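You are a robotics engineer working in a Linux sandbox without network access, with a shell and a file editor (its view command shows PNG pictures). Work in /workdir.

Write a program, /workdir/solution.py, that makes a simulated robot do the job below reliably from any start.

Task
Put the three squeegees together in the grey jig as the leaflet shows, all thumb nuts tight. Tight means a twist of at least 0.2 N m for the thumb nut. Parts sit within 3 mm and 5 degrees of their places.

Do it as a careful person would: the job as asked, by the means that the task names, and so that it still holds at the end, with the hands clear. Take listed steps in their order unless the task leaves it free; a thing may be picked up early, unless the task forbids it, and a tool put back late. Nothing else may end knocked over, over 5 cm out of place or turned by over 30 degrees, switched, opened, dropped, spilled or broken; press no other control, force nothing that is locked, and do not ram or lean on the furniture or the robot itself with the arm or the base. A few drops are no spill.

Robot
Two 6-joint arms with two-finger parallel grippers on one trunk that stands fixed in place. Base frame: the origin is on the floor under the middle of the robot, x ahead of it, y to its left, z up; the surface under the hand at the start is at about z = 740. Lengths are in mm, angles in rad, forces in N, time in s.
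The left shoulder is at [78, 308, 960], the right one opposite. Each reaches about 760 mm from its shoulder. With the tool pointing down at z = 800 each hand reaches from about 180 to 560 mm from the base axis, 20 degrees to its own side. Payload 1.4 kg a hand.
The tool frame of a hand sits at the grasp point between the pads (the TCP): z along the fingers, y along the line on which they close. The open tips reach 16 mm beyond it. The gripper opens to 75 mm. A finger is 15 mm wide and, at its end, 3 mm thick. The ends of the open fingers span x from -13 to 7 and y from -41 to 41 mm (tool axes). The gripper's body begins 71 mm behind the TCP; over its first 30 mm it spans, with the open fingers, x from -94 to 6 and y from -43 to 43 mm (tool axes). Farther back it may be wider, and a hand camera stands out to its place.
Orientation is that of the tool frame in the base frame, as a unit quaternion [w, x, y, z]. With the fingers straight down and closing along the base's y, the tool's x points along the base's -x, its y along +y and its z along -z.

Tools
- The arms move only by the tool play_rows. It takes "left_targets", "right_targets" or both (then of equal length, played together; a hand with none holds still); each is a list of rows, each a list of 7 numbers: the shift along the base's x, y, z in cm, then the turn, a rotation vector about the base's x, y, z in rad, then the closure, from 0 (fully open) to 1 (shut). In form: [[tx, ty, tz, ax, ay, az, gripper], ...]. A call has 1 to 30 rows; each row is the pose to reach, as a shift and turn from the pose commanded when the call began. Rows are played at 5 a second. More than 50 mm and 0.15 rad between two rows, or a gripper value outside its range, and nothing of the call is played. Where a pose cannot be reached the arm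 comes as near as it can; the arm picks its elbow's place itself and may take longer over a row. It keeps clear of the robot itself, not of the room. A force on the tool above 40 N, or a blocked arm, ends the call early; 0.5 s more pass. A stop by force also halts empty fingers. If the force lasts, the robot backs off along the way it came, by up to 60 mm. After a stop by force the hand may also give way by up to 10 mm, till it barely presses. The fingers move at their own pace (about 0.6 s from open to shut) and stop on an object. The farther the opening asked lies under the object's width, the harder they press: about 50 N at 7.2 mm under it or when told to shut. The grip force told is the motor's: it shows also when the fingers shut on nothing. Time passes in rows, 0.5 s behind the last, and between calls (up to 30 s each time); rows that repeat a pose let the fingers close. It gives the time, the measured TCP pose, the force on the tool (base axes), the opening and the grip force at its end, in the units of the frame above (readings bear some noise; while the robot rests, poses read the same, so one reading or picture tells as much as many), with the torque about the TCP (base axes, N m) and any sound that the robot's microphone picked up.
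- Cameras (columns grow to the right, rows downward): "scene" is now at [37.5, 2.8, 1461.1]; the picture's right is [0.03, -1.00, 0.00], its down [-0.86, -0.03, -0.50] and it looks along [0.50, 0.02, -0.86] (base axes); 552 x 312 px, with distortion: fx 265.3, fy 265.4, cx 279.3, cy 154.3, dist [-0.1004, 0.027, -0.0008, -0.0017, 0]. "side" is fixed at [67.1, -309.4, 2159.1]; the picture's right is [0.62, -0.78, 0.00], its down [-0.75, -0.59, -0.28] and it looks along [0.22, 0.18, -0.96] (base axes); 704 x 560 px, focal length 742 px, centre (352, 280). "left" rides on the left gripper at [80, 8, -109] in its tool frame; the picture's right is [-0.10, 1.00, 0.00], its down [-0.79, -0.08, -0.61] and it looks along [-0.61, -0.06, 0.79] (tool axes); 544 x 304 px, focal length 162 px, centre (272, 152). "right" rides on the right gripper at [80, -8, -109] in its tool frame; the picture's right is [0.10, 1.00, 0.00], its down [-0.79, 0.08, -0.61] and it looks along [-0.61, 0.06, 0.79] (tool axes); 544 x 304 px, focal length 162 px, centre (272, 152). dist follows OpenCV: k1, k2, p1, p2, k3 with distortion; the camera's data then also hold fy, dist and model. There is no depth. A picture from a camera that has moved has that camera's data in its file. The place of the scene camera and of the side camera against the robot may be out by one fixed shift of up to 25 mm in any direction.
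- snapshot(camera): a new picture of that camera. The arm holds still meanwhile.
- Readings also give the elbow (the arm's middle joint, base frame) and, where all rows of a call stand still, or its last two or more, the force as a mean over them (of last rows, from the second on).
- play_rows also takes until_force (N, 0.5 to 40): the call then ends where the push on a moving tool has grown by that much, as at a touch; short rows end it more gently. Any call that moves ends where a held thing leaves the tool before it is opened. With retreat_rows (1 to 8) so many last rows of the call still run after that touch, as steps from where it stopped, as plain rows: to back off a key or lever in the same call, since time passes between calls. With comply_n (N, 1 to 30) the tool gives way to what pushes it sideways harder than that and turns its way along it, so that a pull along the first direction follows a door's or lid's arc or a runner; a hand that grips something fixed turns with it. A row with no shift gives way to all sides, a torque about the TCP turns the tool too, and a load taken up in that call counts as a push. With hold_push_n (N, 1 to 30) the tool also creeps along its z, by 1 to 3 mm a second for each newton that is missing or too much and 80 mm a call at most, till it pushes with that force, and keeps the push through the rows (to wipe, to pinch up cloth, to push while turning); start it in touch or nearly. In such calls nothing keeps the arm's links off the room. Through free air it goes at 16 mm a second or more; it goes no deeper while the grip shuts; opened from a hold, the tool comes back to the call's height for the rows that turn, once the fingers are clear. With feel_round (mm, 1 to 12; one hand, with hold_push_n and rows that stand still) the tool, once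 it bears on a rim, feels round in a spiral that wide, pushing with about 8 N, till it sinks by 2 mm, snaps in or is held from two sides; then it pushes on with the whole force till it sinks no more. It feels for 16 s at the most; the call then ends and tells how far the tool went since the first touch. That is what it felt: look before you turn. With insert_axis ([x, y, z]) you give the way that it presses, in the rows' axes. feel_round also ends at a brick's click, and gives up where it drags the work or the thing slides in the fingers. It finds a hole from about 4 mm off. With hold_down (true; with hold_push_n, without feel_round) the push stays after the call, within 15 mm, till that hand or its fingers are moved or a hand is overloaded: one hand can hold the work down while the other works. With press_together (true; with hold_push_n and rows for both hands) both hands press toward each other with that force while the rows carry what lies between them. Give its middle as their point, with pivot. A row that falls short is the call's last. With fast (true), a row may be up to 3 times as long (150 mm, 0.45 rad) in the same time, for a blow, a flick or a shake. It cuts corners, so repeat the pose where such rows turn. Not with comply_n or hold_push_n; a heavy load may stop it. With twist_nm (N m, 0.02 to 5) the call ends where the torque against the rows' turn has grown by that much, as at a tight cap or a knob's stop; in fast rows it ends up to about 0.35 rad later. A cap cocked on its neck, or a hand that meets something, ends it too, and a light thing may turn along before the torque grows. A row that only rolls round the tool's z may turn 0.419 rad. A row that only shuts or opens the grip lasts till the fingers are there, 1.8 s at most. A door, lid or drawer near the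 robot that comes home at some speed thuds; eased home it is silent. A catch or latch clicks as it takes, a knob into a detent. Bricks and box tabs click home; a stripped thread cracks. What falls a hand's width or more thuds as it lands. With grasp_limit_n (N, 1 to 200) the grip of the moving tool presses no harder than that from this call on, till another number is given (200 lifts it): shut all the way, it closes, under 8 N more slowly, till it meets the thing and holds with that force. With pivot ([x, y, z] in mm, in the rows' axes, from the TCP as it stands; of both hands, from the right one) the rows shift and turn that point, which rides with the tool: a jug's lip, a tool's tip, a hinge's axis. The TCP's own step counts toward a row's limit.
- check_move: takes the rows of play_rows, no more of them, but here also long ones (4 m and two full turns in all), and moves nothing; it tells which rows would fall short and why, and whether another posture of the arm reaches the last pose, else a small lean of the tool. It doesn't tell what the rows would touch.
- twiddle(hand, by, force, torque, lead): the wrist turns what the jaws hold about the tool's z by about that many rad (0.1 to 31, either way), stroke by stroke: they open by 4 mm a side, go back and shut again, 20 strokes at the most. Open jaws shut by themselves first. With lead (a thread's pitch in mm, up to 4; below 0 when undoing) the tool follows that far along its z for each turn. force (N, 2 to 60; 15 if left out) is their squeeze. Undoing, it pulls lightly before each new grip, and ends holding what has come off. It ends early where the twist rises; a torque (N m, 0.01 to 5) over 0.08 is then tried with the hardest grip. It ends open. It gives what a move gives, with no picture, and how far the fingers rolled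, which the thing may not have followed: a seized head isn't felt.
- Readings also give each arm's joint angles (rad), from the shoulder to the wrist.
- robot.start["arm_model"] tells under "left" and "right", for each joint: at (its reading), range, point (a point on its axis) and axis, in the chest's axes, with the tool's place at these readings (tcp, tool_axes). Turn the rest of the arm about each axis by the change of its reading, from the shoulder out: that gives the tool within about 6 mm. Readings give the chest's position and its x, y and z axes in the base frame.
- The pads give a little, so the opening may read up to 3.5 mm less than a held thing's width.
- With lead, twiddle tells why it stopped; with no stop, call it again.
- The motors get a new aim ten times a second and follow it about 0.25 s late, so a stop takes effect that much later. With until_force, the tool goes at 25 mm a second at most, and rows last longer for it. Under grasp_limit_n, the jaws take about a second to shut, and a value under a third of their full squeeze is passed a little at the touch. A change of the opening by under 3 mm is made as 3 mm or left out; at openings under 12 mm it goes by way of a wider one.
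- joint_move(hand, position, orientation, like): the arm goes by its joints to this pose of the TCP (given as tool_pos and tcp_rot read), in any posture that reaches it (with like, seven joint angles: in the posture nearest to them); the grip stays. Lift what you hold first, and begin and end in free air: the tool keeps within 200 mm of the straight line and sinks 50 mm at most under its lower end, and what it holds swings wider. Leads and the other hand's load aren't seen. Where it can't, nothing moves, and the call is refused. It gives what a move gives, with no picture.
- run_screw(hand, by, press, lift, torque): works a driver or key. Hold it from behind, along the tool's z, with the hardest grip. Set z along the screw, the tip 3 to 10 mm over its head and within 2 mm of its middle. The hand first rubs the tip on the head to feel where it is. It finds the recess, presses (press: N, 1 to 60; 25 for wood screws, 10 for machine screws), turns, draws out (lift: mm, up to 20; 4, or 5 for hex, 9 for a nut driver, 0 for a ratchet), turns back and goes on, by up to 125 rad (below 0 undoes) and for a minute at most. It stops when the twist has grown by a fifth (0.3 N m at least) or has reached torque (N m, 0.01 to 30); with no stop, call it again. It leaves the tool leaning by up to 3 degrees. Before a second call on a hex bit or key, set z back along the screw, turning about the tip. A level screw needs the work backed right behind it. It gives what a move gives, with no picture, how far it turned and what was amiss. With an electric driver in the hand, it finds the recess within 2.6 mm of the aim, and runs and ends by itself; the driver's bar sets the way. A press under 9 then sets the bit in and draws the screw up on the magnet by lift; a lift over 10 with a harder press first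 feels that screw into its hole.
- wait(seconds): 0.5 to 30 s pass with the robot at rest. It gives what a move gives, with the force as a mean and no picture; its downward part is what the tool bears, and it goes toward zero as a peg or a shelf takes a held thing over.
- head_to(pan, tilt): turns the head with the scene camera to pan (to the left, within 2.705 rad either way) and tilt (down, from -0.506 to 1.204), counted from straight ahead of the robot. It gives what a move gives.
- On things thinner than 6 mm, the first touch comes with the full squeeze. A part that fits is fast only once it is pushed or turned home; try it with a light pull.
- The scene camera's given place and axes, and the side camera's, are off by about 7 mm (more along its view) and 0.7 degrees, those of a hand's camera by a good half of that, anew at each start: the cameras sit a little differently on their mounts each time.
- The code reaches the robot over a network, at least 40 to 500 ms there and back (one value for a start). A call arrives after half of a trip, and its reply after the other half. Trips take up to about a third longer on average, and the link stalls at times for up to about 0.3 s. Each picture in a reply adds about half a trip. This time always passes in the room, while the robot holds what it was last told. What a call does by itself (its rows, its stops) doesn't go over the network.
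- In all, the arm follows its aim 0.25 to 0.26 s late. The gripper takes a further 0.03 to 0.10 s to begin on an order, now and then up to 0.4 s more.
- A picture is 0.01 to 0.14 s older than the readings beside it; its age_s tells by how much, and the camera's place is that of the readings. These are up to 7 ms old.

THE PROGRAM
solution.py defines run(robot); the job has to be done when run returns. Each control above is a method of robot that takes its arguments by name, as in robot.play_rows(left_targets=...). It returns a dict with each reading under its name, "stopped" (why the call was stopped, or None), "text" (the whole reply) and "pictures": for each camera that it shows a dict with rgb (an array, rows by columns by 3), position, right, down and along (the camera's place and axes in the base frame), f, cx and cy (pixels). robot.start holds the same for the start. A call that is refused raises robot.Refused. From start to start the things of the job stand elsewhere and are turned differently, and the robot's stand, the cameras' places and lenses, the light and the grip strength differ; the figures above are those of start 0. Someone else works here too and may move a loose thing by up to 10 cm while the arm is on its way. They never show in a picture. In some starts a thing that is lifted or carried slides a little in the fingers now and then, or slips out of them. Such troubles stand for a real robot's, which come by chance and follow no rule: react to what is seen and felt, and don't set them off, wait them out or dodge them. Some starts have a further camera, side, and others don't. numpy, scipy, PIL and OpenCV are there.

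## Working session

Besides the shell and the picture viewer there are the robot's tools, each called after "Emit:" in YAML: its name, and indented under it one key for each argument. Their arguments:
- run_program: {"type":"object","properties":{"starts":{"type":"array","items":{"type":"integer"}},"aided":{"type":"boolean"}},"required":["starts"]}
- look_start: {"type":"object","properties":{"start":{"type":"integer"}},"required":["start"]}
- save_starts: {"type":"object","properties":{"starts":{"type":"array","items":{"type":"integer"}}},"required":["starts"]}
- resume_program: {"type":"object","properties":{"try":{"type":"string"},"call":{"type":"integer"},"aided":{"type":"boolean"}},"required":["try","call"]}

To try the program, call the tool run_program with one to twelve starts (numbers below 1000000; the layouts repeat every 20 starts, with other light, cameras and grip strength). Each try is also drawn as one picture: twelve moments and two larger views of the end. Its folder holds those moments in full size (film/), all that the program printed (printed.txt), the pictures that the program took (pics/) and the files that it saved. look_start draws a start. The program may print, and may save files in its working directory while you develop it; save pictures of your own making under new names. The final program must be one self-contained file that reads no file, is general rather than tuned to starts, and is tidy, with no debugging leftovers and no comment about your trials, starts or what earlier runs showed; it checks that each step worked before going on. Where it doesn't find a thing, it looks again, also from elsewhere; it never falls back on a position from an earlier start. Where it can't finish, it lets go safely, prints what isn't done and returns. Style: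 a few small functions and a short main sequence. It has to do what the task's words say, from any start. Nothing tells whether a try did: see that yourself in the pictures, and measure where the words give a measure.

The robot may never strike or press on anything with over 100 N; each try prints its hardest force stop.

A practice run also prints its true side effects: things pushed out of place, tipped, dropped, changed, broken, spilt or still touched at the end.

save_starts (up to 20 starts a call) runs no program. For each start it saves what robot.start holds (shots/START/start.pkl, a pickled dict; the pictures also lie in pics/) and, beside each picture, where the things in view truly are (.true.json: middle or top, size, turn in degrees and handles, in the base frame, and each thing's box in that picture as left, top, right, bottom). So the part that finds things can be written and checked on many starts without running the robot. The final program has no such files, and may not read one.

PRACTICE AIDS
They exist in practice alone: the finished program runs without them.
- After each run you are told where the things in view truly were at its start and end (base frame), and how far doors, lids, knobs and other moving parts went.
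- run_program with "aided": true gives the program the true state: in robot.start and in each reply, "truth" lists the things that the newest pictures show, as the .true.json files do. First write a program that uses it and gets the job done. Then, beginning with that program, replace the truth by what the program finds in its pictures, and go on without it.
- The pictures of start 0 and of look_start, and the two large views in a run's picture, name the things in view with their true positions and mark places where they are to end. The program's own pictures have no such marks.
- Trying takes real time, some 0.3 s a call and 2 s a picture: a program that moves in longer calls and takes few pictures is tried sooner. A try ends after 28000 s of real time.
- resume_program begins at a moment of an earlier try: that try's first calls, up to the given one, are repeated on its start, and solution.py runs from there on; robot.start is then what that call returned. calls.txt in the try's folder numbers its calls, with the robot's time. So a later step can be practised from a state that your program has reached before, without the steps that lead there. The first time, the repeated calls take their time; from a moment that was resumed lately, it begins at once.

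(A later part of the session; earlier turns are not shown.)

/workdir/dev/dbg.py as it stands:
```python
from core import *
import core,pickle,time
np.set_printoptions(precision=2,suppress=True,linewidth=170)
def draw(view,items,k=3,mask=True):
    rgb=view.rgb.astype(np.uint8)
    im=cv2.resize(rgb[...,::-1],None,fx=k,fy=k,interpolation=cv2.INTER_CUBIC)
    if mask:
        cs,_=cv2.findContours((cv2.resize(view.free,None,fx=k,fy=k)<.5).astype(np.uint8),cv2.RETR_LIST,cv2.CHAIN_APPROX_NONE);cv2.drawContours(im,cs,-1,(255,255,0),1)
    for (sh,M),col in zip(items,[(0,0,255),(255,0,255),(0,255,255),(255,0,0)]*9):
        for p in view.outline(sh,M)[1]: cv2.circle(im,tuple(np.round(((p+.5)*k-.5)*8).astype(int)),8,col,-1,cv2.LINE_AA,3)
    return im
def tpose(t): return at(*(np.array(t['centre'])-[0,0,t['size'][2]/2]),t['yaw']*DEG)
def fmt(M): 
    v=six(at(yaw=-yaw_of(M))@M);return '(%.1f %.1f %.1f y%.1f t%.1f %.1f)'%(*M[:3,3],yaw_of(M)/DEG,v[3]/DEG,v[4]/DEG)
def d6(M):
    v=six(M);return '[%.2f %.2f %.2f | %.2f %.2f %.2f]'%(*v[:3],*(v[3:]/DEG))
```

```bash
cd /workdir && cat src/a_core.py
```

```text
"""Puts three squeegees together in the jig: handles, rubbers, clamp bars, thumb nuts. Lengths in mm, angles in rad."""
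from contextlib import suppress
from copy import copy
from dataclasses import dataclass, replace
from itertools import product

import cv2
import numpy as np
from numpy.linalg import inv, norm
from scipy.optimize import least_squares
from scipy.spatial.transform import Rotation

DEG = np.pi / 180
UP = np.array([0, 0, 1.])
TABLE, MAT = 740, 749                       # heights in the room
TIP = 16                                    # the fingertips reach so far beyond the TCP


class Trouble(Exception):
    """A step did not work."""


# ---------------------------------------------------------------- rigid poses

def rigid(shift=(0, 0, 0), turn=(0, 0, 0)):
    shift, turn = (np.array(part, float) for part in np.broadcast_arrays(shift, turn))
    pose = np.zeros(shift.shape[:-1] + (4, 4))
    pose[..., :3, :3] = Rotation.from_rotvec(turn.reshape(-1, 3)).as_matrix().reshape(pose[..., :3, :3].shape)
    pose[..., :3, 3], pose[..., 3, 3] = shift, 1
    return pose


def at(x=0, y=0, z=0, yaw=0):
    return rigid(np.stack(np.broadcast_arrays(x, y, z), -1), np.multiply.outer(yaw, UP))


def raised(pose, height):
    return at(z=height) @ pose


def from_six(numbers):
    return rigid(numbers[..., :3], numbers[..., 3:])


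def six(pose):
    """A pose as its shift and its rotation vector."""
    turn = Rotation.from_matrix(pose[..., :3, :3].reshape(-1, 3, 3)).as_rotvec()
    return np.concatenate([pose[..., :3, 3], turn.reshape(pose.shape[:-2] + (3,))], -1)


def apply(pose, points):
    shift = pose[:3, 3] if pose.ndim == 2 else pose[..., None, :3, 3]
    return np.asarray(points) @ np.swapaxes(pose[..., :3, :3], -1, -2) + shift


def heading(vector):
    return np.arctan2(vector[..., 1], vector[..., 0])


def yaw_of(pose):
    return heading(pose[..., 0])


def tilt_of(pose):
    return np.arccos(np.clip(pose[..., 2, 2], -1, 1))


def unit(vector):
    return vector / (norm(vector, axis=-1, keepdims=True) + 1e-9)


def grid(*axes):
    return np.stack(np.meshgrid(*axes, indexing='ij'), -1).reshape(-1, len(axes))


DOWN = rigid(turn=(0, np.pi, 0))
NUDGES = np.vstack([np.zeros(6), np.eye(6) * 1e-4])


# ---------------------------------------------------------------- shapes

class Shape:
    """Points on a thing's edges, and its convex solids. An edge point is a place, a direction and the normals of
    the two faces that meet there; faint ones only show where they are part of the outline."""

    def __init__(self):
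        self.edges, self.faint, self.solids = np.zeros((0, 4, 3)), np.zeros(0, bool), []

    def mark(self, rows, faint=False):
        self.edges = np.concatenate([self.edges, np.reshape(rows, (-1, 4, 3))])
        self.faint = np.concatenate([self.faint, np.broadcast_to(faint, len(rows))])
        return self

    def line(self, a, b, face1, face2, gap=2.5, faint=False):
        a, b = np.array(a, float), np.array(b, float)
        places = np.linspace(a, b, min(int(norm(b - a) / gap), 24) + 2)[1:-1]
        return self.mark([[place, unit(b - a), face1, face2] for place in places], faint)

    def prism(self, profile, x0, x1, gap=2.5, faint=False):
        """A counter-clockwise (y, z) profile drawn out along x."""
        profile = np.array(profile, float)
        ahead = np.roll(profile, -1, 0)
        normals = unit(np.cross(np.c_[np.zeros(len(profile)), ahead - profile], [1, 0, 0]))
        for k, (a, b) in enumerate(zip(profile, ahead)):
            self.line([x0, *a], [x1, *a], normals[k - 1], normals[k], gap, faint)
            self.line([x0, *a], [x0, *b], normals[k], [-1, 0, 0], gap, faint)
            self.line([x1, *a], [x1, *b], normals[k], [1, 0, 0], gap, faint)
        sides = np.c_[normals, -(normals[:, 1:] * profile).sum(1)]
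        self.solids.append(np.r_[sides, [[-1, 0, 0, x0], [1, 0, 0, -x1]]])
        return self

    def slab(self, half_x, half_y, height, gap=2.5):
        return self.prism([(-half_y, 0), (half_y, 0), (half_y, height), (-half_y, height)], -half_x, half_x, gap)

    def circle(self, centre, radius, count=16):
        return self.mark([[centre + radius * out, np.cross(UP, out), UP, -out] for out in spokes(count)])

    def lathe(self, profile, count):
        """A convex (radius, z) profile, from below, turned about z."""
        profile = np.array([(0, profile[0][1]), *profile, (0, profile[-1][1])], float)
        slopes, planes = unit(np.diff(profile, axis=0)), []
        for out in spokes(count):
            side, axes = np.cross(UP, out), np.array([out, UP])
            corners, faces = profile @ axes, slopes[:, ::-1] * [1, -1] @ axes
            planes += [[*face, -face @ corner] for face, corner in zip(faces, corners)]
            self.mark([[corner, side, *pair] for corner, *pair in zip(corners[1:], faces, faces[1:])], True)
            for a, b, face in zip(corners[1:], corners[2:-1], faces[1:]):
                self.line(a, b, face - side * np.pi / count, face + side * np.pi / count, 1.8, True)
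        self.solids.append(np.array(planes))
        return self

    def add(self, other, pose=np.eye(4)):
        self.solids = self.solids + [planes @ inv(pose) for planes in other.solids]
        moved = other.edges @ pose[:3, :3].T
        moved[:, 0] += pose[:3, 3]
        return self.mark(moved, other.faint)

    def points(self, pose):
        return apply(pose, self.edges[:, 0])

    def hides(self, eye, points):
        hidden = np.zeros(len(points), bool)
        for planes in self.solids:
            start, slope = planes @ [*eye, 1] + .15, (points - eye) @ planes[:, :3].T + 1e-9
            cut = -start / slope
            hidden |= np.where(slope < 0, cut, 0).max(1) < np.where(slope > 0, cut, 1).min(1)
        return hidden


def spokes(count):
    return at(yaw=np.arange(count) * 2 * np.pi / count)[:, :3, 0]


# In the frames of the jig and its parts, x runs along the squeegees, y to their backs and z up from the underside.
LENGTHS, SLOT_Y, STUD_X, STUD_Y, STUD_TOP = (100, 150, 200), (-90, 5, 100), (30, 50, 70), -15, 34
PLATE, SLOT_HALF = 16, 28.5


def jig_shape():
    jig = Shape().slab(129.2, 149.35, PLATE, 5)
    top = jig.edges[:, 0, 2] == PLATE
    jig.edges, jig.faint = jig.edges[top], jig.faint[top]
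    wall = Shape().prism([(0, 0), (8, 0), (8, 8), (2, 8), (0, 6.3)], -28, 0, 2.6, True)
    for length, y in zip(LENGTHS, SLOT_Y):
        for quarter in range(4):
            along, across = (length / 2 + .5, SLOT_HALF)[::1 - 2 * (quarter % 2)]
            for end in (along + 8, 20 - along):
                jig.add(wall, at(0, y, PLATE, quarter * np.pi / 2) @ at(end, across))
    return jig


def handle_shape(size):
    half, ridge = LENGTHS[size] / 2, [(28, 0), (28, 15), (23, 20), (-2, 20)]
    handle = Shape().prism([(-28, 0), *ridge, (-2, 8), (-28, 8)], -half, half)
    handle.solids = Shape().slab(half, 28, 8).prism([(-2, 0), *ridge], -half, half).solids
    stud = Shape().lathe([(3, 8), (3, STUD_TOP - .6), (2.4, STUD_TOP)], 16)
    return handle.add(stud, at(-STUD_X[size], STUD_Y)).add(stud, at(STUD_X[size], STUD_Y))


def strip_shape(size, width, thickness, hole_y):
    strip = Shape().slab(LENGTHS[size] / 2, width / 2, thickness)
    for x in (-STUD_X[size], STUD_X[size]):
        strip.circle((x, hole_y, thickness), 3.3)
    return strip


def nut_shape():
    """A little smaller than it is, as its colour shows it."""
    return Shape().lathe([(7.4, .5), (7.4, 6.5)], 24).lathe([(12, 6.5), (12, 14.7), (11, 15.7)], 40).circle(UP * 16, 2.3)


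FINGER_BACK = [(5.74, 3, 14), (5.95, 4.52, 5), (5.24, 7.2, -8), (6.55, 11.18, -22), (6.13, 17.69, -36)]
FINGER_PAD = [(-5.24, 0, 15), (-18.3, 0, 0), (-30.96, 0, -20)]


def finger_shape(opening):
    fingers = Shape()
    for side in (-1, 1):
        for chain in (FINGER_BACK, FINGER_PAD, [(5, 0, 16.8), (5, 3, 16.8)], [(4.5, 0, 15.35), (-5.5, 0, 15.35)]):
            points = (np.array(chain) + [0, opening / 2, 0]) * [1, side, 1]
                fingers.line(a, b, [1, 0, -1], [-1, 0, 1], 2)
    return fingers


# ---------------------------------------------------------------- pictures

def sample(image, spots):
    if not spots.size:
        return np.zeros(spots.shape[:-1] + image.shape[2:])
    return cv2.remap(image, spots.astype(np.float32), None, cv2.INTER_LINEAR)


class View:
    """A picture with its camera's pose in the room, and the colour in which that camera shows the jig's grey."""

    def __init__(self, picture, pose=None, grey=None):
        self.data, self.rgb, self.grey = picture, picture['rgb'].astype(np.float32), grey
        self.light = cv2.GaussianBlur((self.rgb / 255) ** 2.2, (0, 0), .6)
        self.free = np.ones(self.rgb.shape[:2], np.float32)
        axes = np.transpose([picture['right'], picture['down'], picture['along']])
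        self.pose = rigid(picture['position'], Rotation.from_matrix(axes).as_rotvec()) if pose is None else pose

    def pixels(self, points):
        """Where points of the room lie in the picture."""
        data, local = self.data, (points - self.pose[:3, 3]) @ self.pose[:3, :3]
        x, y = (local[..., k] / np.maximum(local[..., 2], 1) for k in (0, 1))
        if 'dist' in data:
            k1, k2, p1, p2, k3 = data['dist']
            r = np.minimum(x * x + y * y, 3)
            gain = 1 + k1 * r + k2 * r ** 2 + k3 * r ** 3
            x, y = x * gain + 2 * p1 * x * y + p2 * (r + 2 * x * x), y * gain + p1 * (r + 2 * y * y) + 2 * p2 * x * y
        return np.stack([data['f'] * x + data['cx'] - .5, data.get('fy', data['f']) * y + data['cy'] - .5], -1)

    def cover(self, points):
        """Leave out the part of the picture that these points span."""
        hull = cv2.convexHull(np.round(self.pixels(points)).astype(np.int32))
        cv2.fillConvexPoly(self.free, hull, 0)
        cv2.polylines(self.free, [hull], True, 0, 5)

    def outline(self, shape, pose):
        """The shape's edge points that show at this pose, with their pixels and their normals in the picture."""
        points, along, face1, face2 = shape.edges.transpose(1, 0, 2)
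        eye, spots = apply(inv(pose), self.pose[:3, 3]), self.pixels(apply(pose, points))
        front1, front2 = (((eye - points) * face).sum(1) > 0 for face in (face1, face2))
        clear = sample(self.free, spots[None])[0] > .99
        shown = np.flatnonzero(np.where(shape.faint, front1 ^ front2, front1 | front2) & clear)
        shown = shown[~shape.hides(eye, points[shown])]
        tangent = unit(self.pixels(apply(pose, points[shown] + .1 * along[shown])) - spots[shown])
        return points[shown], spots[shown], tangent[:, ::-1] * [1, -1]

    def edges_near(self, spots, normals, reach):
        """The strongest edge within reach of each spot, along its normal: its pixel and a weight."""
        steps = np.arange(-reach - 1, reach + 1.01, .5)
        line = spots[:, None] + normals[:, None] * steps[:, None]
        colour = sum(sample(self.light, line + k * normals[:, None, ::-1] * [1, -1]) for k in (-1, 0, 1)) / 3
        slope = norm(colour[:, 2:] - colour[:, :-2], axis=2)
        contrast = 116 * slope[:, 1:-1] / (colour[:, 2:-2].mean(2) + .01) ** .55
        before, here, after, steps = slope[:, :-2], slope[:, 1:-1], slope[:, 2:], steps[2:-2]
        score = np.where((here >= before) & (here > after), contrast, 0) * np.exp(-.5 * (steps / reach) ** 2)
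        best = np.arange(len(spots)), score.argmax(1)
        fine = np.clip((before - after)[best] / np.minimum((before - 2 * here + after)[best], -1e-6) / 4, -.5, .5)
        weight = np.clip((contrast[best] - 4) / 20, 0, 1) * (score[best] > 0)
        return spots + normals * (steps[best[1]] + fine)[:, None], weight


@dataclass
class Fit:
    pose: np.ndarray
    information: np.ndarray
    points: np.ndarray                      # the shape's edge points that show, and whether the picture has an edge there
    met: np.ndarray

    @property
    def share(self):
        return self.met.sum() / max(len(self.met), 1)


def fit(view, shape, guess, spread, reach):
    """Lay the shape on the picture's edges, from a guess that may be off by the spread and by reach pixels."""
    change, prior = np.zeros(6), np.diag(np.array(spread, float) ** -2)
    for reach in np.geomspace(reach, 1.5, 6):
        points, spots, normals = view.outline(shape, guess @ from_six(change))
        if len(points) < 12:
            return Fit(guess, prior, points, np.zeros(len(points), bool))
        edges, weight = view.edges_near(spots, normals, reach)
        for _ in range(3):
            miss = ((view.pixels(apply(guess @ from_six(change + NUDGES), points)) - edges) * normals).sum(-1)
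            slope, trust = (miss[1:] - miss[0]) * 1e4, 4 * weight / (1 + (4 * miss[0] / reach) ** 2)
            information = (slope * trust) @ slope.T + prior
            change -= np.linalg.solve(information, (slope * trust) @ miss[0] + prior @ change)
    return Fit(guess @ from_six(change), information, points, (abs(miss[0]) < .7) & (weight > .2))


def best_fit(view, shape, guesses, spread, reach):
    return max((fit(view, shape, guess, spread, reach) for guess in guesses), key=lambda found: found.share)


def likeliest(view, shape, poses, count):
    """Of many similar poses, a few distinct ones at which the shape lies best on the picture's edges."""
    points, _, normals = view.outline(shape, poses[len(poses) // 2])
    some = slice(None, None, len(points) // 120 + 1)
    soft, spots = cv2.GaussianBlur(np.log(view.rgb + 12), (0, 0), 1.3), view.pixels(apply(poses, points[some]))
    slopes = [sample(cv2.Sobel(soft, -1, 1 - k, k) * view.free[..., None], spots) for k in (0, 1)]
    scores = np.minimum(abs(slopes[0] * normals[some, :1] + slopes[1] * normals[some, 1:]).max(2), .7).sum(1)
    for _ in range(count):
        best = scores.argmax()
        yield poses[best]
        scores[norm(spots - spots[best], axis=2).sum(1) < 4 * spots.shape[1]] = 0


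NEARBY = rigid(grid(np.arange(-21, 22, 3), np.arange(-21, 22, 3), (-7, 0, 7)))


def locate(view, shape, guess, spread, shifts=NEARBY, enough=.6):
    """The shape's fit at the guess or, if the picture doesn't bear that out well enough, at one of the shifts."""
    found = fit(view, shape, guess, spread, 5)
    if found.share < enough:
        found = best_fit(view, shape, [found.pose, *likeliest(view, shape, guess @ shifts, 3)], spread, 4)
    return found


# ---------------------------------------------------------------- arms

# An arm's errors: of its base (6), its joints (6) and its camera (6), and the shift that stretching adds (3).
ERROR_SPREAD = np.r_[25, 25, 6, .015, .015, .01, .015, .015, .02, [.06] * 3, 2.3, 2.3, 4.7, [.006] * 3, 10, 10, 3]

# A hand with its wrist, its camera and that one's view, as balls.
HAND = np.array([(x, side * y, z) for side in (-1, 1) for x, y, z in (
    (-7, 10, 0), (-18, 25, -33), (-9, 29, -55), (-79, 28, -60),
    (-70, 35, -130), (-44, 0, -240), (85, 4, -122), (38, 0, -70))])
BALL_RADIUS, COLUMN_RADIUS = 30, 56
BEAM = 160, 431, 856                        # the front, half width and top of the beam that bears the arms


def stretch(angles):
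    """0 while the elbow is well bent, growing to about 1 as it straightens and the readings stray."""
    return np.maximum(0, .96 - angles[..., 2]) / .4


class Arm:
    """One arm. Its poses are true ones: the readings are corrected by the errors that its camera has shown."""

    def __init__(self, robot, side):
        self.robot, self.side, self.name, self.reply, self.closure = robot, side, f'{side} arm', robot.start, 0.
        model, chest = robot.start['arm_model'][side], np.array(robot.start['chest position'])
        self.used = [k for k, (low, high) in enumerate(model['range']) if low < high]
        self.zero, self.range, points, axes = (
            np.array(model[key])[self.used] for key in ('at', 'range', 'point', 'axis'))
        self.points, self.axes = points + chest, unit(axes)
        self.range[2, 0] = .4                                   # keep the elbow bent
        self.rest = rigid(model['tcp'] + chest, Rotation.from_matrix(np.transpose(model['tool_axes'])).as_rotvec())
        self.mount = inv(self.rest) @ View(robot.start['pictures'][side]).pose
        self.errors, self.grey, self.wall, self.aim = np.zeros(len(ERROR_SPREAD)), None, np.inf, self.angles()

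    @property
    def base(self):
        return self.points[0, :2] + self.errors[:2]

    def read(self, name):
        return np.array(self.reply[f'{self.side}_{name}'], float)

    def chain(self, angles):
        """The tool's pose as the motors reckon it."""
        turns = rigid(turn=self.axes * (angles - self.zero)[..., None])
        turns[..., :3, 3] = self.points - (turns[..., :3, :3] @ self.points[..., None])[..., 0]
        pose = self.rest
        for k in range(5, -1, -1):
            pose = turns[..., k, :, :] @ pose
        return pose

    def angles(self):
        """The joint angles, refined by the finer reading of the tool's place."""
        angles = self.read('joint angles')[self.used]
        places = self.chain(angles + NUDGES)[:, :3, 3]
        return angles + np.linalg.pinv((places[1:] - places[0]).T * 1e4) @ (self.read('tool_pos') - places[0])

    def tool(self, angles=None, errors=None):
        angles, errors = self.angles() if angles is None else angles, self.errors if errors is None else errors
        shoulder = rigid(self.points[1])
        pose = shoulder @ from_six(errors[:6]) @ inv(shoulder) @ self.chain(angles + errors[6:12])
        pose[..., :3, 3] += stretch(angles)[..., None] * errors[18:]
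        return pose

    def lens(self, errors=None):
        """The camera's pose in the tool's frame."""
        return self.mount @ from_six((self.errors if errors is None else errors)[12:18])

    def clearance(self, angles):
        """How far the hand keeps from the beam, from the arm's own column and from the wall on its left."""
        balls = apply(self.chain(angles), HAND)
        beam = norm(np.maximum(abs(balls) - BEAM, 0), axis=-1)
        column = norm((balls - self.points[0])[..., :2], axis=-1) - COLUMN_RADIUS
        wall = self.wall - apply(self.tool(angles), HAND)[..., 1]
        return np.min([beam, column, wall], (0, -1)) - BALL_RADIUS

    def solve(self, goals):
        """Joint angles that bring the tool to the goals, and by how much each is missed or lacks clearance."""
        outward = heading((goals @ [-44, 0, -240, 1])[..., :2] - self.base)
        roll = (yaw_of(goals) - outward) % (2 * np.pi) - np.pi
        sense = self.axes[0, 2]
        angles = np.stack(np.broadcast_arrays(sense * outward, .6, 1.4, 1., 1.57, -sense * roll), -1)
        for _ in range(12):
            miss = six(inv(goals)[..., None, :, :] @ self.tool(angles[..., None, :] + NUDGES)) * np.repeat([1, 200], 3)
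            slope, miss = (miss[..., 1:, :] - miss[..., :1, :]) * 1e4, miss[..., 0, :]
            change = np.linalg.solve(slope @ np.swapaxes(slope, -1, -2) + np.eye(6), slope @ miss[..., None])[..., 0]
            change /= np.maximum(1, abs(change).max(-1, keepdims=True) / .5)
            angles = np.clip(angles - change, self.range[:, 0] + .03, self.range[:, 1] - .03)
        return angles, np.maximum(norm(miss, axis=-1), -self.clearance(angles))

    def reaches(self, goals):
        return self.solve(goals)[1] < .05

    def effort(self, tools):
        """How awkward these poses of the tool are: infinite if near the end of the arm's reach."""
        angles, miss = self.solve(np.array([tools, at(*(10 * unit(tools[:, :2, 3] - self.base)).T, 50) @ tools]))
        awkward = stretch(angles[0]) ** 2 + (tilt_of(tools @ DOWN) / .6) ** 2 + (angles[0, :, 5] / 2.3) ** 4
        return np.where(miss.max(0) < .05, awkward, np.inf)

    def within_reach(self, goal):
        """The goal, moved towards the arm's base or away from it as far as it takes, with room for wide open fingers."""
        goals = rigid(np.outer(sorted(range(-80, 240, 8), key=abs), [*unit(self.base - goal[:2, 3]), 0])) @ goal
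        angles, miss = self.solve(goals)
        return goals[((miss < .05) & (self.clearance(angles) > 18)).argmax()]

    def go(self, *goals, opening=None, pace=35, rest=0, follow=.2, **limits):
        """Move through the goals, evenly in the joints, by up to pace mm a row. Tells whether a limit stopped it."""
        if opening is not None:
            self.closure = float(np.clip(1 - opening / 75, 0, 1))
        path = [self.aim]
        for angles, miss in zip(*self.solve(np.array(goals))) if goals else ():
            if miss > 8:
                raise Trouble(f"a place is out of the {self.side} arm's reach")
            trial = self.chain(np.linspace(path[-1], angles, 9))
            moves = six(inv(trial[:-1]) @ trial[1:]) * 8
            turns = *norm(moves[:, 3:], axis=1), *abs(angles - path[-1])
            rows = max(norm(moves[:, :3], axis=1).max() / pace, max(turns) / .14)
            path += list(np.linspace(path[-1], angles, int(rows) + 2)[1:])
        poses = self.chain(np.array(path + path[-1:] * (rest if goals else max(rest, 1))))
        for first in range(0, len(poses) - 1, 20):
            start, ahead = poses[first], poses[first + 1:first + 21]
            shifts, turns = ahead[:, :3, 3] - start[:3, 3], six(ahead @ inv(start))[:, 3:]
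            rows = np.c_[shifts / 10, turns, np.full(len(ahead), self.closure)]
            self.reply = self.robot.play_rows(**{f'{self.side}_targets': rows.tolist()}, **limits)
            if self.reply['stopped']:
                break
        # The aim is lost at a stop; otherwise the readings only keep it from drifting.
        self.aim = path[-1] + (self.angles() - path[-1]) * (1 if self.reply['stopped'] else follow)
        if self.reply['stopped'] and not limits:
            raise Trouble(self.reply['stopped'])
        return bool(self.reply['stopped'])

    def settle(self, goal):
        """Go to the goal, and make up for what the joints' friction leaves missing."""
        for _ in range(3):
            self.go(goal, follow=.5)
            if norm((self.tool() - goal)[:3, 3]) < 1.3:
                break
        log('   settled', _ + 1, (self.tool() - goal)[:3, 3]) #D

    def travel(self, goal, height=832, **how):
        """Up, across at a safe height and down to the goal. What the fingers hold stays level."""
        way = self.tool(np.linspace(self.angles(), self.solve(goal)[0], 7))
        way[:, 2, 3] = np.maximum(way[:, 2, 3], height)
        upright = at(*way[:, :3, 3].T, heading(way[:, :3, 1])) @ at(yaw=-np.pi / 2) @ DOWN
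        leans = six(inv(upright) @ way)
        way = np.array([self.within_reach(pose) for pose in upright @ from_six(np.linspace(leans[0], leans[-1], 7))])
        self.go(*way[self.reaches(way)], goal, **how)

    def park(self):
        aside = at(260, self.base[1] + 145 * np.sign(self.base[1]), 960) @ DOWN
        if norm(self.tool() - aside) > 50:
            self.travel(aside)

    def look(self):
        """A picture from the hand's camera, with the gripper itself left out."""
        tool, half = self.tool(), self.read('grip_width') / 2
        view = View(self.robot.snapshot(camera=self.side)['pictures'][self.side], tool @ self.lens(), self.grey)
        tip = np.array(FINGER_BACK[:3] + FINGER_PAD + [(6, 0, 17), (6, 3, 17)])
        root = np.array(FINGER_BACK[2:] + FINGER_PAD[2:] + [(6, 0, -8), (6, 27, -54), (6, 24, -71), (-60, 0, -71)])
        for side in (-1, 1):
            for points in (tip, root):
                view.cover(apply(tool, (points + [0, half, 0]) * [1, side, 1]))
        view.cover(apply(tool, grid((6, -94), (-48, 48), (-60, -100))))
        return view
```

```bash
cd /workdir && cat src/b_cal.py src/d_bench.py src/f_main.py; cat src/x_dev.py; cat tmp/ed.py; ls; ls runs 2>/dev/null | tail -15
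```

```text
# ---------------------------------------------------------------- finding things

CELL = 2                                    # mm in a map of the table
JIG = jig_shape()
LOOSE = (30, 30, 30, .2, .2, .2)            # the spread of a pose that is hardly known


def table_map(view, image, middle, span):
    """The image as from above, on a level through the middle: the places and their values."""
    xs, ys = (np.arange(-half, half + 1, CELL) for half in span)
    places = grid(xs, ys, [0]).reshape(len(xs), len(ys), 3) + middle
    return places, sample(image, view.pixels(places))


def match(places, values, pattern, yaws, count=1):
    """The poses at which a map's values suit a pattern best, each with its score. The pattern lists weights, each
    with the (x, y, half x, half y) boxes over whose mean it counts."""
    size = int(max(np.hypot(abs(x) + dx, abs(y) + dy) for _, boxes in pattern for x, y, dx, dy in boxes) / CELL) + 1
    steps = np.arange(-size, size + 1) * CELL
    points, stencil = grid(steps, steps)[:, None], np.zeros((len(steps), len(steps)))
    for weight, boxes in pattern:
        boxes = np.array(boxes)
        inside = np.clip((boxes[:, 2:] - abs(points - boxes[:, :2])) / CELL + .5, 0, 1).prod(2).max(1)
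        stencil += weight * inside.reshape(stencil.shape) / inside.sum()
    turns = (cv2.getRotationMatrix2D((size, size), yaw / DEG, 1) for yaw in yaws)
    stencils = (cv2.warpAffine(stencil, turn, stencil.shape) for turn in turns)
    scores = np.array([cv2.filter2D(values, -1, stencil, borderType=cv2.BORDER_CONSTANT) for stencil in stencils])
    turn, score = scores.argmax(0), scores.max(0)
    for _ in range(count):
        cell = np.unravel_index(score.argmax(), score.shape)
        yield at(*places[cell], yaws[turn[cell]]), score[cell]
        score[norm(places - places[cell], axis=2) < 22] = -np.inf


def spot_jig(view, shape):
    """The jig's rough pose, from the pattern of its dark brackets."""
    places, grey = table_map(view, np.log(view.rgb.mean(2) + 10), (450, 0, TABLE + PLATE + 4), (330, 400))
    dark = np.minimum(cv2.morphologyEx(grey, cv2.MORPH_BLACKHAT, np.ones((11, 11))), .5)
    corners = [(u, v, length / 2, y) for length, y in zip(LENGTHS, SLOT_Y) for u in (-1, 1) for v in (-1, 1)]
    walls = [(u * (half - 5), y + v * 32.5, 14, 4) for u, v, half, y in corners]
    walls += [(u * (half + 4.5), y + v * 22.5, 4, 14) for u, v, half, y in corners]
    pose, _ = next(match(places, dark, [(1, walls), (-1, [(0, 0, 125, 145)])], np.arange(0, 360, 3) * DEG))
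    return fit(view, shape, pose @ at(z=-PLATE - 4), (20, 20, .01, .001, .001, .1), 2.5)


def plate_colour(view, jig):
    spots = view.pixels(apply(jig, grid(np.arange(-120, 121, 10), np.arange(-140, 141, 10), [PLATE])))[None]
    return np.median(sample(view.rgb, spots)[sample(view.free, spots) > .99], 0)


# ---------------------------------------------------------------- calibration

# Places to see the jig from: the arm's turn past it (degrees), reach, height, lean and its turn inwards (degrees).
CALIBRATION = ((0, 300, 950, 0, 0), (-20, 330, 880, 0, 0), (18, 330, 880, 0, 0), (5, 280, 840, 15, 0),
               (20, 400, 850, 15, -90), (15, 480, 850, 10, 0), (8, 420, 830, 0, 0), (0, 510, 840, 25, 0),
               (-12, 400, 830, 20, 90), (-15, 510, 840, 0, 0), (-28, 560, 850, 20, 0), (-40, 460, 880, 0, 0),
               (-32, 400, 870, 15, 90), (-35, 300, 860, 10, 90), (-5, 360, 830, 10, 180))


def leaning(place, yaw, lean, towards):
    """A pose of the tool: fingers down and turned by yaw, with their tips leaning towards a heading."""
    return rigid(place, lean * np.array([np.sin(towards), -np.cos(towards), 0])) @ at(yaw=yaw) @ DOWN


def jig_guesses(view, jig):
    """Poses at which the jig would lie on the picture's edges if the camera were turned some other way."""
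    turns = grid(np.linspace(-13, 13, 35), np.linspace(-13, 13, 35), np.linspace(-6, 6, 9)) * DEG
    return likeliest(view, JIG, view.pose @ rigid(turn=turns) @ inv(view.pose) @ jig, 4)


def whitening(found, scatter):
    """What a miss of the found pose is multiplied by to count in standard deviations."""
    return np.linalg.cholesky(inv(inv(found.information) + np.diag(np.square(scatter)))).T


def calibrate(arm, jig):
    """Learn the arm's errors from views of the jig and of its own fingers. Tells whether all of them agree."""
    inward, sightings, pictures, fingers = -np.sign(arm.base[1]) * DEG, [], [], []
    arm.errors = np.zeros(len(ERROR_SPREAD))

    def misses(errors):
        angles, seen, scale = map(np.array, zip(*sightings))
        of_jig = scale @ six(inv(arm.tool(angles, errors) @ arm.lens(errors) @ seen) @ jig)[..., None]
        of_fingers = [scale @ six(inv(arm.lens(errors) @ seen)) for seen, scale in fingers]
        return np.concatenate([errors / ERROR_SPREAD, of_jig.ravel(), *of_fingers])

    def adjust():
        result = least_squares(misses, arm.errors, x_scale=ERROR_SPREAD, loss='soft_l1', f_scale=2)
        arm.errors = result.x
        return np.sqrt(np.mean(result.fun ** 2))

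    for number, (turn, reach, height, lean, towards) in enumerate(CALIBRATION):
        outward = heading(jig[:2, 3] - arm.base) + inward * turn
        place = at(*arm.base, height, outward) @ at(reach)
        roll = np.clip(heading(apply(inv(place), jig[:3, 3])), -1.7, 1.7)
        arm.go(arm.within_reach(leaning(place[:3, 3], outward + roll, lean * DEG, outward + inward * towards)), opening=75)
        view = arm.look()
        pictures.append(view.rgb)
        found = best_fit(view, JIG, jig_guesses(view, jig) if len(sightings) < 4 else [jig], LOOSE, 8)
        if found.share > .7:
            arm.grey = arm.grey if sightings else plate_colour(view, found.pose)
            scatter = [.8 + 3 * stretch(arm.angles())] * 3 + [.0025] * 3
            sightings.append((arm.angles(), inv(view.pose) @ found.pose, whitening(found, scatter)))
            if adjust() > 4:
                return False
        elif number - len(sightings) > 2:
            return False
    own = View({**view.data, 'rgb': np.mean(pictures, 0)}, arm.mount)
    found = best_fit(own, finger_shape(arm.read('grip_width')), rigid(grid((-3, 3), (-3, 3), (-5, 5))),
                     (3, 3, 4, .004, .004, .004), 6)
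    fingers.append((inv(arm.mount) @ found.pose, whitening(found, [.2, .2, .3] + [.003] * 3)))
    log('cal', arm.side, len(sightings), round(adjust(), 2), round(found.share, 2), arm.errors[:3], arm.errors[3:12] / DEG, arm.errors[12:15], arm.errors[18:]) #D
    return adjust() < 2.5


# ---------------------------------------------------------------- the bench

# Points of the gripper that come near things when it leans: on its fingers, its body and its camera.
GRIPPER = np.r_[grid((6, -42), (-38, 38), [-36]), grid((6, -44, -94), (-43, 0, 43), [-71]),
                grid((60, 115), (-25, 25), [-85])]
HEADROOM = PLATE + np.where(GRIPPER[:, 0] < -90, 56, 42)        # how high they have to stay over the squeegees
LIKENESS = [(0, 0, 0, .1), (2, 2, 2, .05)]  # how fast two grips cease to be alike: by their places, and by their axes too


@dataclass
class Plan:
    arm: Arm
    source: np.ndarray                      # the part's pose where it lies
    grip: np.ndarray                        # the tool's pose on the part
    goal: np.ndarray                        # the part's pose where it is to go
    width: float                            # what will lie between the fingers
    effort: float


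class Bench:
    """The robot, the jig and the parts that are in it so far."""

    def __init__(self, robot):
        self.robot, self.arms = robot, [Arm(robot, 'left'), Arm(robot, 'right')]
        self.jig, self.home, self.grey, self.fitted, self.tried, self.carried = None, None, None, [], [], {}

    def work(self, *more):
        """The shape of the jig with the parts in it."""
        shape = Shape().add(JIG)
        for part in {*self.fitted, *more}:
            shape.add(part.shape, part.seat)
        return shape

    def use(self, arm):
        """The arm, with the other one out of its way."""
        self.arms[arm is self.arms[0]].park()
        return arm

    def overview(self, pan=0):
        """A picture from the head, with the arms out of the way."""
        for arm in self.arms:
            arm.park()
        self.robot.head_to(pan=pan, tilt=1)
        return View(self.robot.snapshot(camera='scene')['pictures']['scene'], grey=self.grey)

    def find_jig(self):
        for pan in (0, .3, -.3):
            view = self.overview(pan)
            found = spot_jig(view, self.work())
            log('jig', fmt(found.pose), round(found.share, 2)) #D
            if found.share > .3:
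                self.jig, self.grey = found.pose, plate_colour(view, found.pose) if self.grey is None else self.grey
                return self.jig
        raise Trouble('the jig is not to be seen')

    def nearer_arm(self, pose):
        return min(self.arms, key=lambda arm: norm(pose[:2, 3] - arm.base))

    def view_from_above(self, arm, pose, height, roll=0):
        """A picture from the hand, with the fingers so high over a thing."""
        offset = pose[:2, 3] - arm.base
        lean = np.interp(norm(offset), (140, 300, 650), (-.35, .15, .5))
        tool = leaning(pose[:3, 3] + UP * (height + TIP), heading(offset) + roll, lean, heading(offset))
        arm.travel(arm.within_reach(tool), opening=75)
        return arm.look()

    def searches(self):
        """Pictures of the table: from the head, then from the hands."""
        for pan in (0, .55, -.55):
            yield self.overview(pan)
        for arm in self.arms:
            for x, y in ((300, .3), (450, .8), (450, 1.4), (280, 1.3)):
                yield self.view_from_above(arm, at(x, y * arm.base[1], MAT), 170)
            arm.park()

    def hide_fitted(self, view, part):
        """The picture without those parts of this kind that are in the jig already."""
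        for other in self.fitted:
            if type(other) is type(part):
                view.cover(other.shape.points(self.jig @ other.seat))
        return view

    def examine(self, part, rough):
        """The part's pose from close by, or None if it isn't there."""
        arm, height = self.nearer_arm(rough), max(45, part.size[2] + 18 + part.size[0] / 5)
        views = [self.hide_fitted(self.view_from_above(arm, rough, height, roll), part) for roll in part.view_rolls]
        pose = part.measure(views, rough)
        if pose is None:
            arm.park()
        return pose

    def candidates(self, part):
        """Rough poses at which the part may lie, beginning with where it was last carried to."""
        if part in self.carried:
            yield self.carried.pop(part)
        for view in self.searches():
            yield from spot(self.hide_fitted(view, part), part, np.array([450, 0, MAT]), (310, 660), 3)

    def find(self, part):
        for rough in self.candidates(part):
            log('  spotted', fmt(rough)) #D
            if (pose := self.examine(part, rough)) is not None:
                return pose
        raise Trouble(f'the {part.name} is not to be found')

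    def see_seat(self, view, part, *more):
        """The part's seat as this picture shows it: by the jig, and then by the squeegee, which has play in it."""
        work, stack = self.work(*more), Shape()
        for other in {*self.fitted, *more}:
            if other.slot == part.slot:
                stack.add(other.shape, inv(part.seat) @ other.seat)
        found = locate(view, work, self.jig, (10, 10, 6, .02, .02, .04))
        shot('jig', view, work, found, self.jig) #D
        if found.share < .4:
            raise Trouble('the jig is not where it was')
        self.jig, stack.solids = found.pose, Shape().add(work, inv(part.seat)).solids
        found = fit(view, stack, self.jig @ part.seat, (.6, .6, .2, .001, .001, .006), 2)
        shot('seat', view, stack, found, self.jig @ part.seat) #D
        return found.pose

    def effort(self, arm, tools):
        """How awkward these poses of the tool are: infinite if the gripper comes too near other things."""
        points = apply(inv(self.jig) @ tools, GRIPPER)
        over_work = np.zeros(points.shape[:-1], bool)
        for part in self.fitted:
            over_work |= (abs(points[..., :2] - part.seat[:2, 3]) < part.size[:2] / 2 + 12).all(-1)
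        clear = (points[..., 2] > np.where(over_work, HEADROOM, 28)).all(-1)
        efforts = np.full(clear.shape, np.inf)
        if clear.any():
            efforts[clear] = arm.effort(tools[clear])
        return efforts

    def hindrance(self, tools, width):
        """What speaks against these grips: the open fingers would come down on the work, or they were tried before."""
        sides = np.r_[grid((-6, 6), (7, 11), [13]), grid((-18, 6), (7, 12), [0]), grid([-30], (7, 15), [-20])]
        finger = sides + (0, width / 2, 0)
        points = apply(inv(self.jig) @ tools, np.r_[finger, finger * [1, -1, 1]])
        blocked = self.work().hides(1e4 * UP, points.reshape(-1, 3)).reshape(points.shape[:-1])
        again = sum(np.exp(-norm((tools - tool) * scale, axis=(-2, -1))) for tool in self.tried for scale in LIKENESS)
        return blocked.sum(-1) + again

    def plan(self, sources, options, goals, width):
        """The easiest way to take a thing from one of its equal poses, with one of the grips, to one of the goals."""
        plans, hindrance = [], self.hindrance(sources[:, None] @ options, width) + abs(options[:, 0, 3]) / 40
        for arm in self.arms if len(goals) else ():
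            here = self.effort(arm, sources[:, None] @ options) + hindrance
            usable = np.isfinite(here).any(0)
            there = self.effort(arm, goals[:, None] @ options[usable])
            for grip, start, end in zip(options[usable], here.T[usable], there.T):
                plans.append(Plan(arm, sources[start.argmin()], grip, goals[end.argmin()], width, start.min() + end.min()))
        return min((plan for plan in plans if plan.effort < np.inf), key=lambda plan: plan.effort, default=None)


def run(robot):
    bench = Bench(robot)
    steps = all_steps(bench)
    while steps and persist(bench, *steps[0]):
        del steps[0]
    steps += [(step,) for step in (return_jig, withdraw) if not persist(bench, step)]
    for step, *things in steps:
        print('Not done:', step.__name__.replace('_', ' '), *(thing.name for thing in things))
    if not steps:
        print('The three squeegees are together, with all nuts tight.')
def checkpoint(b,k):
    pickle.dump(dict(start={q:v for q,v in START.items()},jig=b.jig,home=b.home,grey=b.grey,fitted=[PARTS.index(p) for p in b.fitted],k=k,
        walls=[a.wall for a in b.arms],arms=[(a.errors,a.grey,a.aim,a.closure) for a in b.arms]),open('state_%d.pkl'%b.robot.n,'wb'));log('CHECKPOINT',b.robot.n)
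def run(robot):
    global START
    t0=time.time();k0=0
    if RESUME:
        st=pickle.load(open('/workdir/runs/%s/state_%d.pkl'%RESUME[:2],'rb'));spy=Spy(robot,RESUME[-1]);now=robot.start;START=spy.start=st['start'];b=Bench(spy)
        b.jig,b.home,b.grey,b.fitted,k0=st['jig'],st['home'],st['grey'],[PARTS[i] for i in st['fitted']],st['k']
        for a,s in zip(b.arms,st['arms']): a.errors,a.grey,a.aim,a.closure=s;a.reply=now;a.wall=st.get("walls",[st["home"][1,3]+570])[0]
        for a in b.arms if len(RESUME)>2 else (): a.aim=a.angles();a.closure=1. if a.read('gripper_force')>5 else float(np.clip(1-a.read('grip_width')/75,0,1))
    else: b=Bench(Spy(robot));START=robot.start
    try:
        for k,(f,*a) in enumerate(all_steps(b)+[(return_jig,)]):
            if k<k0 or k in SKIP: continue
            if k>=2:
                b.robot.wait(seconds=.5);checkpoint(b,k)
            if k>=STOP: break
            if not persist(b,f,*a,tries=TRIES): print('NOT DONE',k);break
    except Trouble as e: print('NOT DONE',e)
    finally:
        pickle.dump(SHOTS,open('shots.pkl','wb'));print('real',round(time.time()-t0),'cpu',round(time.process_time()))
    persist(b,withdraw)
def sub(f,a,b,n=1):
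    p='/workdir/src/'+f+'.py';s=open(p).read();assert s.count(a)==n,(f,a,s.count(a));open(p,'w').write(s.replace(a,b))
__pycache__
build.sh
dev
dev.sh
lib0.py
pics
runs
shots
solution.py
src
start0
tmp
vis0.py
049_start716
049_start717
049_start718
050_start718
050_start800
050_start802
050_start804
050_start805
050_start809
050_start810
050_start811
050_start812
050_start813
050_start818
050_start819
```

```bash
cd /workdir && cat tmp/sh.py; cat src/dbg.py; grep -n "down\|felt\|TROUBLE\|==" runs/050_start818/log.txt | awk 'NR>0' | tail -90 | head -70 | cut -c1-150
```

```text
# sh.py run [filters: tag / call numbers / lo-hi] : montage of logged fits
import sys,pickle,glob,cv2,numpy as np
run=glob.glob('/workdir/runs/'+sys.argv[1]+'*')[0];S=pickle.load(open(run+'/shots.pkl','rb'));A=sys.argv[2:]
opt=dict(a.split('=') for a in A if '=' in a);A=[a for a in A if '=' not in a]
k=float(opt.get('k',2));cols=int(opt.get('c',3));crop=list(map(int,opt.get('crop','130,40,420,260').split(',')))
tags=[a for a in A if not a[0].isdigit()];calls=set()
for a in A:
    if a[0].isdigit(): lo,hi=(a.split('-')*2)[:2];calls|=set(range(int(lo),int(hi)+1))
sel=[s for s in S if (not tags or s['tag'] in tags) and (not calls or s['call'] in calls) and opt.get('n','') in s['name']]
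ims={}
sys.path.insert(0,'/workdir/tmp');from pm import picmap;PM=picmap(run)
for s in sel:
    f=[PM[s['call']]]
    if not f: continue
    if s['call'] not in ims: ims[s['call']]=[cv2.resize(cv2.imread(f[0]),None,fx=k,fy=k,interpolation=cv2.INTER_CUBIC),[],None]
    im,t,_=ims[s['call']];col=[(0,0,255),(255,0,255),(255,255,0),(255,0,0)][len(t)%4];t.append('%s %.2f'%(s['tag'],s['share']))
    if len(s['spots']): ims[s['call']][2]=s['spots'].mean(0)
    if 'raw' not in opt:
        for p in s['spots']: cv2.circle(im,tuple(np.round(((p+.5)*k-.5)*8).astype(int)),5,col,-1,cv2.LINE_AA,3)
out=[]
for c,(im,t,m) in ims.items():
    x0,y0,x1,y1=crop
    if 'r' in opt and m is not None:
        r=int(opt['r']);x0,y0=int(np.clip(m[0]-r,0,544-2*r)),int(np.clip(m[1]-r,0,304-2*r));x1,y1=x0+2*r,y0+2*r
    im=im[int(y0*k):int(y1*k),int(x0*k):int(x1*k)].copy();cv2.putText(im,'%d '%c+' '.join(t),(3,14),0,.45,(0,255,255),1);out.append(im)
H=max(i.shape[0] for i in out);W=max(i.shape[1] for i in out);out=[cv2.copyMakeBorder(i,0,H-i.shape[0],0,W-i.shape[1],0) for i in out[:int(opt.get('max',24))]]
while len(out)%cols: out.append(out[0]*0)
cv2.imwrite('/workdir/tmp/m.png',np.vstack([np.hstack(out[r:r+cols]) for r in range(0,len(out),cols)]));print(len(out))
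import sys,pickle,time,json,glob,os
np.set_printoptions(precision=2,suppress=True,linewidth=170)
def draw(view,items,k=3,mask=False):
    rgb=np.clip(view.rgb,0,255).astype(np.uint8)
    im=cv2.resize(rgb[...,::-1],None,fx=k,fy=k,interpolation=cv2.INTER_CUBIC)
    if mask:
        cs,_=cv2.findContours((cv2.resize(view.free,None,fx=k,fy=k)<.5).astype(np.uint8),cv2.RETR_LIST,cv2.CHAIN_APPROX_NONE);cv2.drawContours(im,cs,-1,(255,255,0),1)
    for (sh,M),col in zip(items,[(0,0,255),(255,0,255),(0,255,255),(255,0,0)]*9):
        for p in view.outline(sh,M)[1]: cv2.circle(im,tuple(np.round(((p+.5)*k-.5)*8).astype(int)),7,col,-1,cv2.LINE_AA,3)
    return im
def tpose(t): return at(*(np.array(t['centre'])-[0,0,t['size'][2]/2]),t['yaw']*DEG)
def fmt(M):
    v=six(at(yaw=-yaw_of(M))@M);return '(%.1f %.1f %.1f y%.1f t%.1f %.1f)'%(*M[:3,3],yaw_of(M)/DEG,v[3]/DEG,v[4]/DEG)
def d6(M):
    v=six(M);return '[%.1f %.1f %.1f | %.1f %.1f %.1f]'%(*v[:3],*(v[3:]/DEG))
def tile(ims,cols):
    H=max(i.shape[0] for i in ims);W=max(i.shape[1] for i in ims)
    ims=[cv2.copyMakeBorder(i,0,H-i.shape[0],0,W-i.shape[1],0) for i in ims]
    while len(ims)%cols: ims.append(np.zeros_like(ims[0]))
    return np.vstack([np.hstack(ims[r:r+cols]) for r in range(0,len(ims),cols)])
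def scatter(x,y,c=None,title='',W=230,H=170):
    im=np.full((H,W,3),255,np.uint8);x,y=np.array(x,float),np.array(y,float);c=np.zeros(len(x)) if c is None else np.array(c,float)
    n=lambda v:(v-v.min())/(np.ptp(v)+1e-9)
    col=cv2.applyColorMap((n(c)*255).astype(np.uint8)[None],cv2.COLORMAP_JET)[0]
    for a,b,k in zip(n(x),n(y),col): cv2.circle(im,(int(8+a*(W-16)),int(H-20-b*(H-42))),2,k.tolist(),-1)
    cv2.putText(im,'%s y%.1f..%.1f'%(title,y.min(),y.max()),(2,12),0,.38,(0,0,0));cv2.putText(im,'x %.0f..%.0f'%(x.min(),x.max()),(2,H-4),0,.38,(0,0,0))
    cv2.rectangle(im,(0,0),(W-1,H-1),(150,150,150));return im
RAILS=757
FLAT=(20,20,3,.01,.01,.3)
1251:  down 3.98 10.6 [-4.0 -0.2 10.6 | 0.1 -0.2 -0.0]
1257:  down 1.87 16.4 [0.8 -1.8 16.4 | -0.1 -0.3 0.1]
1263:  down 2.31 16.6 [0.4 -2.3 16.6 | 0.1 0.2 -0.1]
1265:TROUBLE the long squeegee's right nut does not go into its place
1266:== place long squeegee's right nut t 2929.2
1285:  felt 9.7
1294:  down 0.78 10.2 [-0.6 -0.6 10.2 | 0.2 0.1 -0.2]
1300:  down 1.37 10.8 [-0.8 -1.1 10.8 | -0.2 0.3 -0.3]
1306:  down 0.59 14.7 [0.5 -0.1 14.7 | -0.1 0.1 -0.0]
1312:  down 1.04 10.4 [0.0 1.0 10.4 | 0.1 0.0 0.2]
1318:  down 2.55 10.4 [-2.3 1.2 10.4 | 0.1 0.5 -0.0]
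1324:  down 0.42 10.6 [-0.4 -0.3 10.6 | 0.1 0.1 -0.2]
1330:  down 1.0 10.7 [-0.7 -0.8 10.7 | -0.0 -0.1 -0.2]
1336:  down 3.29 14.9 [2.9 -1.6 14.9 | -0.2 0.1 0.0]
1342:  down 1.24 14.8 [0.8 0.8 14.8 | -0.1 0.3 0.3]
1348:  down 3.07 10.5 [-0.6 3.0 10.5 | 0.1 0.2 0.0]
1354:  down 4.4 8.8 [-3.4 2.8 8.8 | 0.2 0.1 0.5]
1360:  down 2.94 10.0 [-2.9 -0.8 10.0 | -0.0 0.7 -0.3]
1366:  down 1.83 10.6 [-1.3 -1.3 10.6 | 0.1 0.1 0.1]
1372:  down 2.73 14.8 [1.2 -2.5 14.8 | -0.0 -0.2 -0.0]
1374:TROUBLE the long squeegee's right nut does not go into its place
1375:== place long squeegee's right nut t 3079.9
1392:  felt 9.7
1401:  down 1.93 16.2 [1.5 -1.1 16.2 | 0.1 -0.2 -0.1]
1407:  down 1.02 15.7 [-1.0 -0.6 15.7 | 0.0 -0.1 -0.2]
1413:  down 1.52 16.0 [1.1 -1.0 16.0 | -0.0 0.0 0.3]
1419:  down 3.39 11.2 [-3.1 1.1 11.3 | -0.1 1.1 -0.0]
1425:  down 2.08 11.9 [-1.3 1.6 11.9 | 0.0 -0.3 -0.1]
1431:  down 1.58 11.6 [-1.6 -0.5 11.6 | 0.3 -0.1 0.1]
1437:  down 1.56 11.0 [-0.4 -1.6 10.9 | -0.0 0.3 -0.3]
1443:  down 2.83 15.7 [2.7 -0.5 15.7 | -0.2 0.2 0.0]
1449:  down 3.12 16.6 [2.6 1.6 16.6 | -0.1 -0.0 0.4]
1455:  down 3.62 10.8 [-2.6 2.6 10.8 | -0.1 -0.2 -0.0]
1461:  down 3.9 11.7 [-3.5 1.8 11.7 | 0.1 0.4 0.1]
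1467:  down 2.54 10.7 [-2.6 -0.4 10.7 | 0.5 -0.0 -0.1]
1473:  down 4.1 11.5 [-2.4 -3.3 11.5 | -0.3 0.7 -0.3]
1479:  down 3.4 16.0 [1.5 -3.1 16.0 | 0.0 -0.4 -0.2]
1481:TROUBLE the long squeegee's right nut does not go into its place
1482:== place long squeegee's right nut t 3219.6
1499:  felt 9.1
1508:  down 0.9 12.2 [-0.3 -0.9 12.2 | 0.0 0.2 0.1]
1514:  down 1.05 12.0 [-0.4 -1.0 12.0 | -0.2 0.2 -0.4]
1520:  down 0.72 16.7 [0.6 -0.3 16.7 | -0.1 -0.2 -0.2]
1526:  down 1.14 16.7 [1.0 -0.4 16.7 | -0.2 -0.3 -0.2]
1532:  down 1.45 12.0 [-1.5 0.2 12.0 | 0.1 0.1 0.5]
1538:  down 0.78 11.7 [0.5 0.5 11.7 | 0.2 0.1 0.3]
1544:  down 1.37 10.9 [-1.0 0.9 11.0 | -0.0 -0.1 -0.6]
1550:  down 3.8 16.5 [3.8 -0.3 16.5 | 0.1 -0.1 -0.0]
1556:  down 2.29 16.3 [2.2 -0.2 16.3 | -0.2 0.1 0.4]
1562:  down 2.76 12.7 [-0.7 2.6 12.7 | -0.2 -0.2 0.0]
1568:  down 5.26 10.7 [-4.7 2.3 10.7 | 0.3 0.2 -0.2]
1574:  down 3.09 12.1 [-1.9 -2.5 12.1 | -0.3 -0.4 0.3]
1580:  down 2.69 12.2 [-1.7 -2.2 12.2 | -0.1 0.4 0.0]
1586:  down 1.94 11.3 [0.8 -1.8 11.3 | 0.1 0.3 0.1]
1588:TROUBLE the long squeegee's right nut does not go into its place
1589:== place long squeegee's right nut t 3346.8
1606:  felt 8.1
1615:  down 1.31 12.0 [0.1 -1.3 12.0 | 0.1 0.3 0.1]
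1621:  down 1.82 12.2 [-1.1 -1.5 12.2 | -0.0 0.1 -0.3]
1627:  down 0.86 13.9 [0.5 0.6 13.9 | -0.0 0.1 -0.0]
1633:  down 0.74 12.7 [0.1 0.7 12.8 | -0.1 0.0 0.2]
1639:  down 3.06 12.6 [-2.1 2.2 12.6 | 0.3 0.2 0.2]
1645:  down 0.58 11.9 [-0.6 -0.1 11.9 | -0.0 0.5 0.2]
1651:  down 1.29 11.8 [-1.3 -0.1 11.8 | 0.1 -0.1 -0.0]
1657:  down 0.85 12.1 [0.8 -0.2 12.1 | 0.0 0.3 -0.3]
1663:  down 2.33 11.7 [1.2 1.9 11.7 | -0.3 0.2 0.2]
1669:  down 4.0 11.7 [-2.2 3.3 11.7 | 0.1 0.2 0.4]
1675:  down 4.13 12.9 [-3.2 2.5 12.9 | 0.0 0.3 0.1]
1681:  down 2.33 12.7 [-2.1 -1.2 12.7 | 0.2 -0.5 0.1]
1687:  down 3.21 12.2 [-2.3 -2.3 12.2 | 0.1 0.6 -0.2]
```

```bash
cd /workdir && python3 tmp/sh.py 050_start818 hold 1140-1190 k=5 c=4 r=32; grep -n "down\|felt\|TROUBLE\|==" runs/050_start818/log.txt | grep -B12 -m1 "down 7.74" | cut -c1-120
```

```text
8
619:  felt 13.9
628:  down 1.05 6.1 [1.0 -0.3 6.1 | 0.4 -0.3 0.1]
633:== tighten medium squeegee's right nut t 1604.9
671:== place long squeegee's left nut t 1819.0
684:== place long squeegee's left nut t 1872.4
701:  felt 14.1
710:  down 1.39 6.2 [1.4 0.0 6.2 | -0.0 0.0 0.0]
715:== tighten long squeegee's left nut t 1919.5
748:== place long squeegee's right nut t 2122.0
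761:== place long squeegee's right nut t 2180.1
780:  felt 16.1
789:  down 9.37 13.7 [9.3 -0.4 13.8 | -0.7 0.6 -0.2]
795:  down 7.74 5.6 [-7.8 -0.4 5.5 | 0.8 -0.5 -0.1]
```

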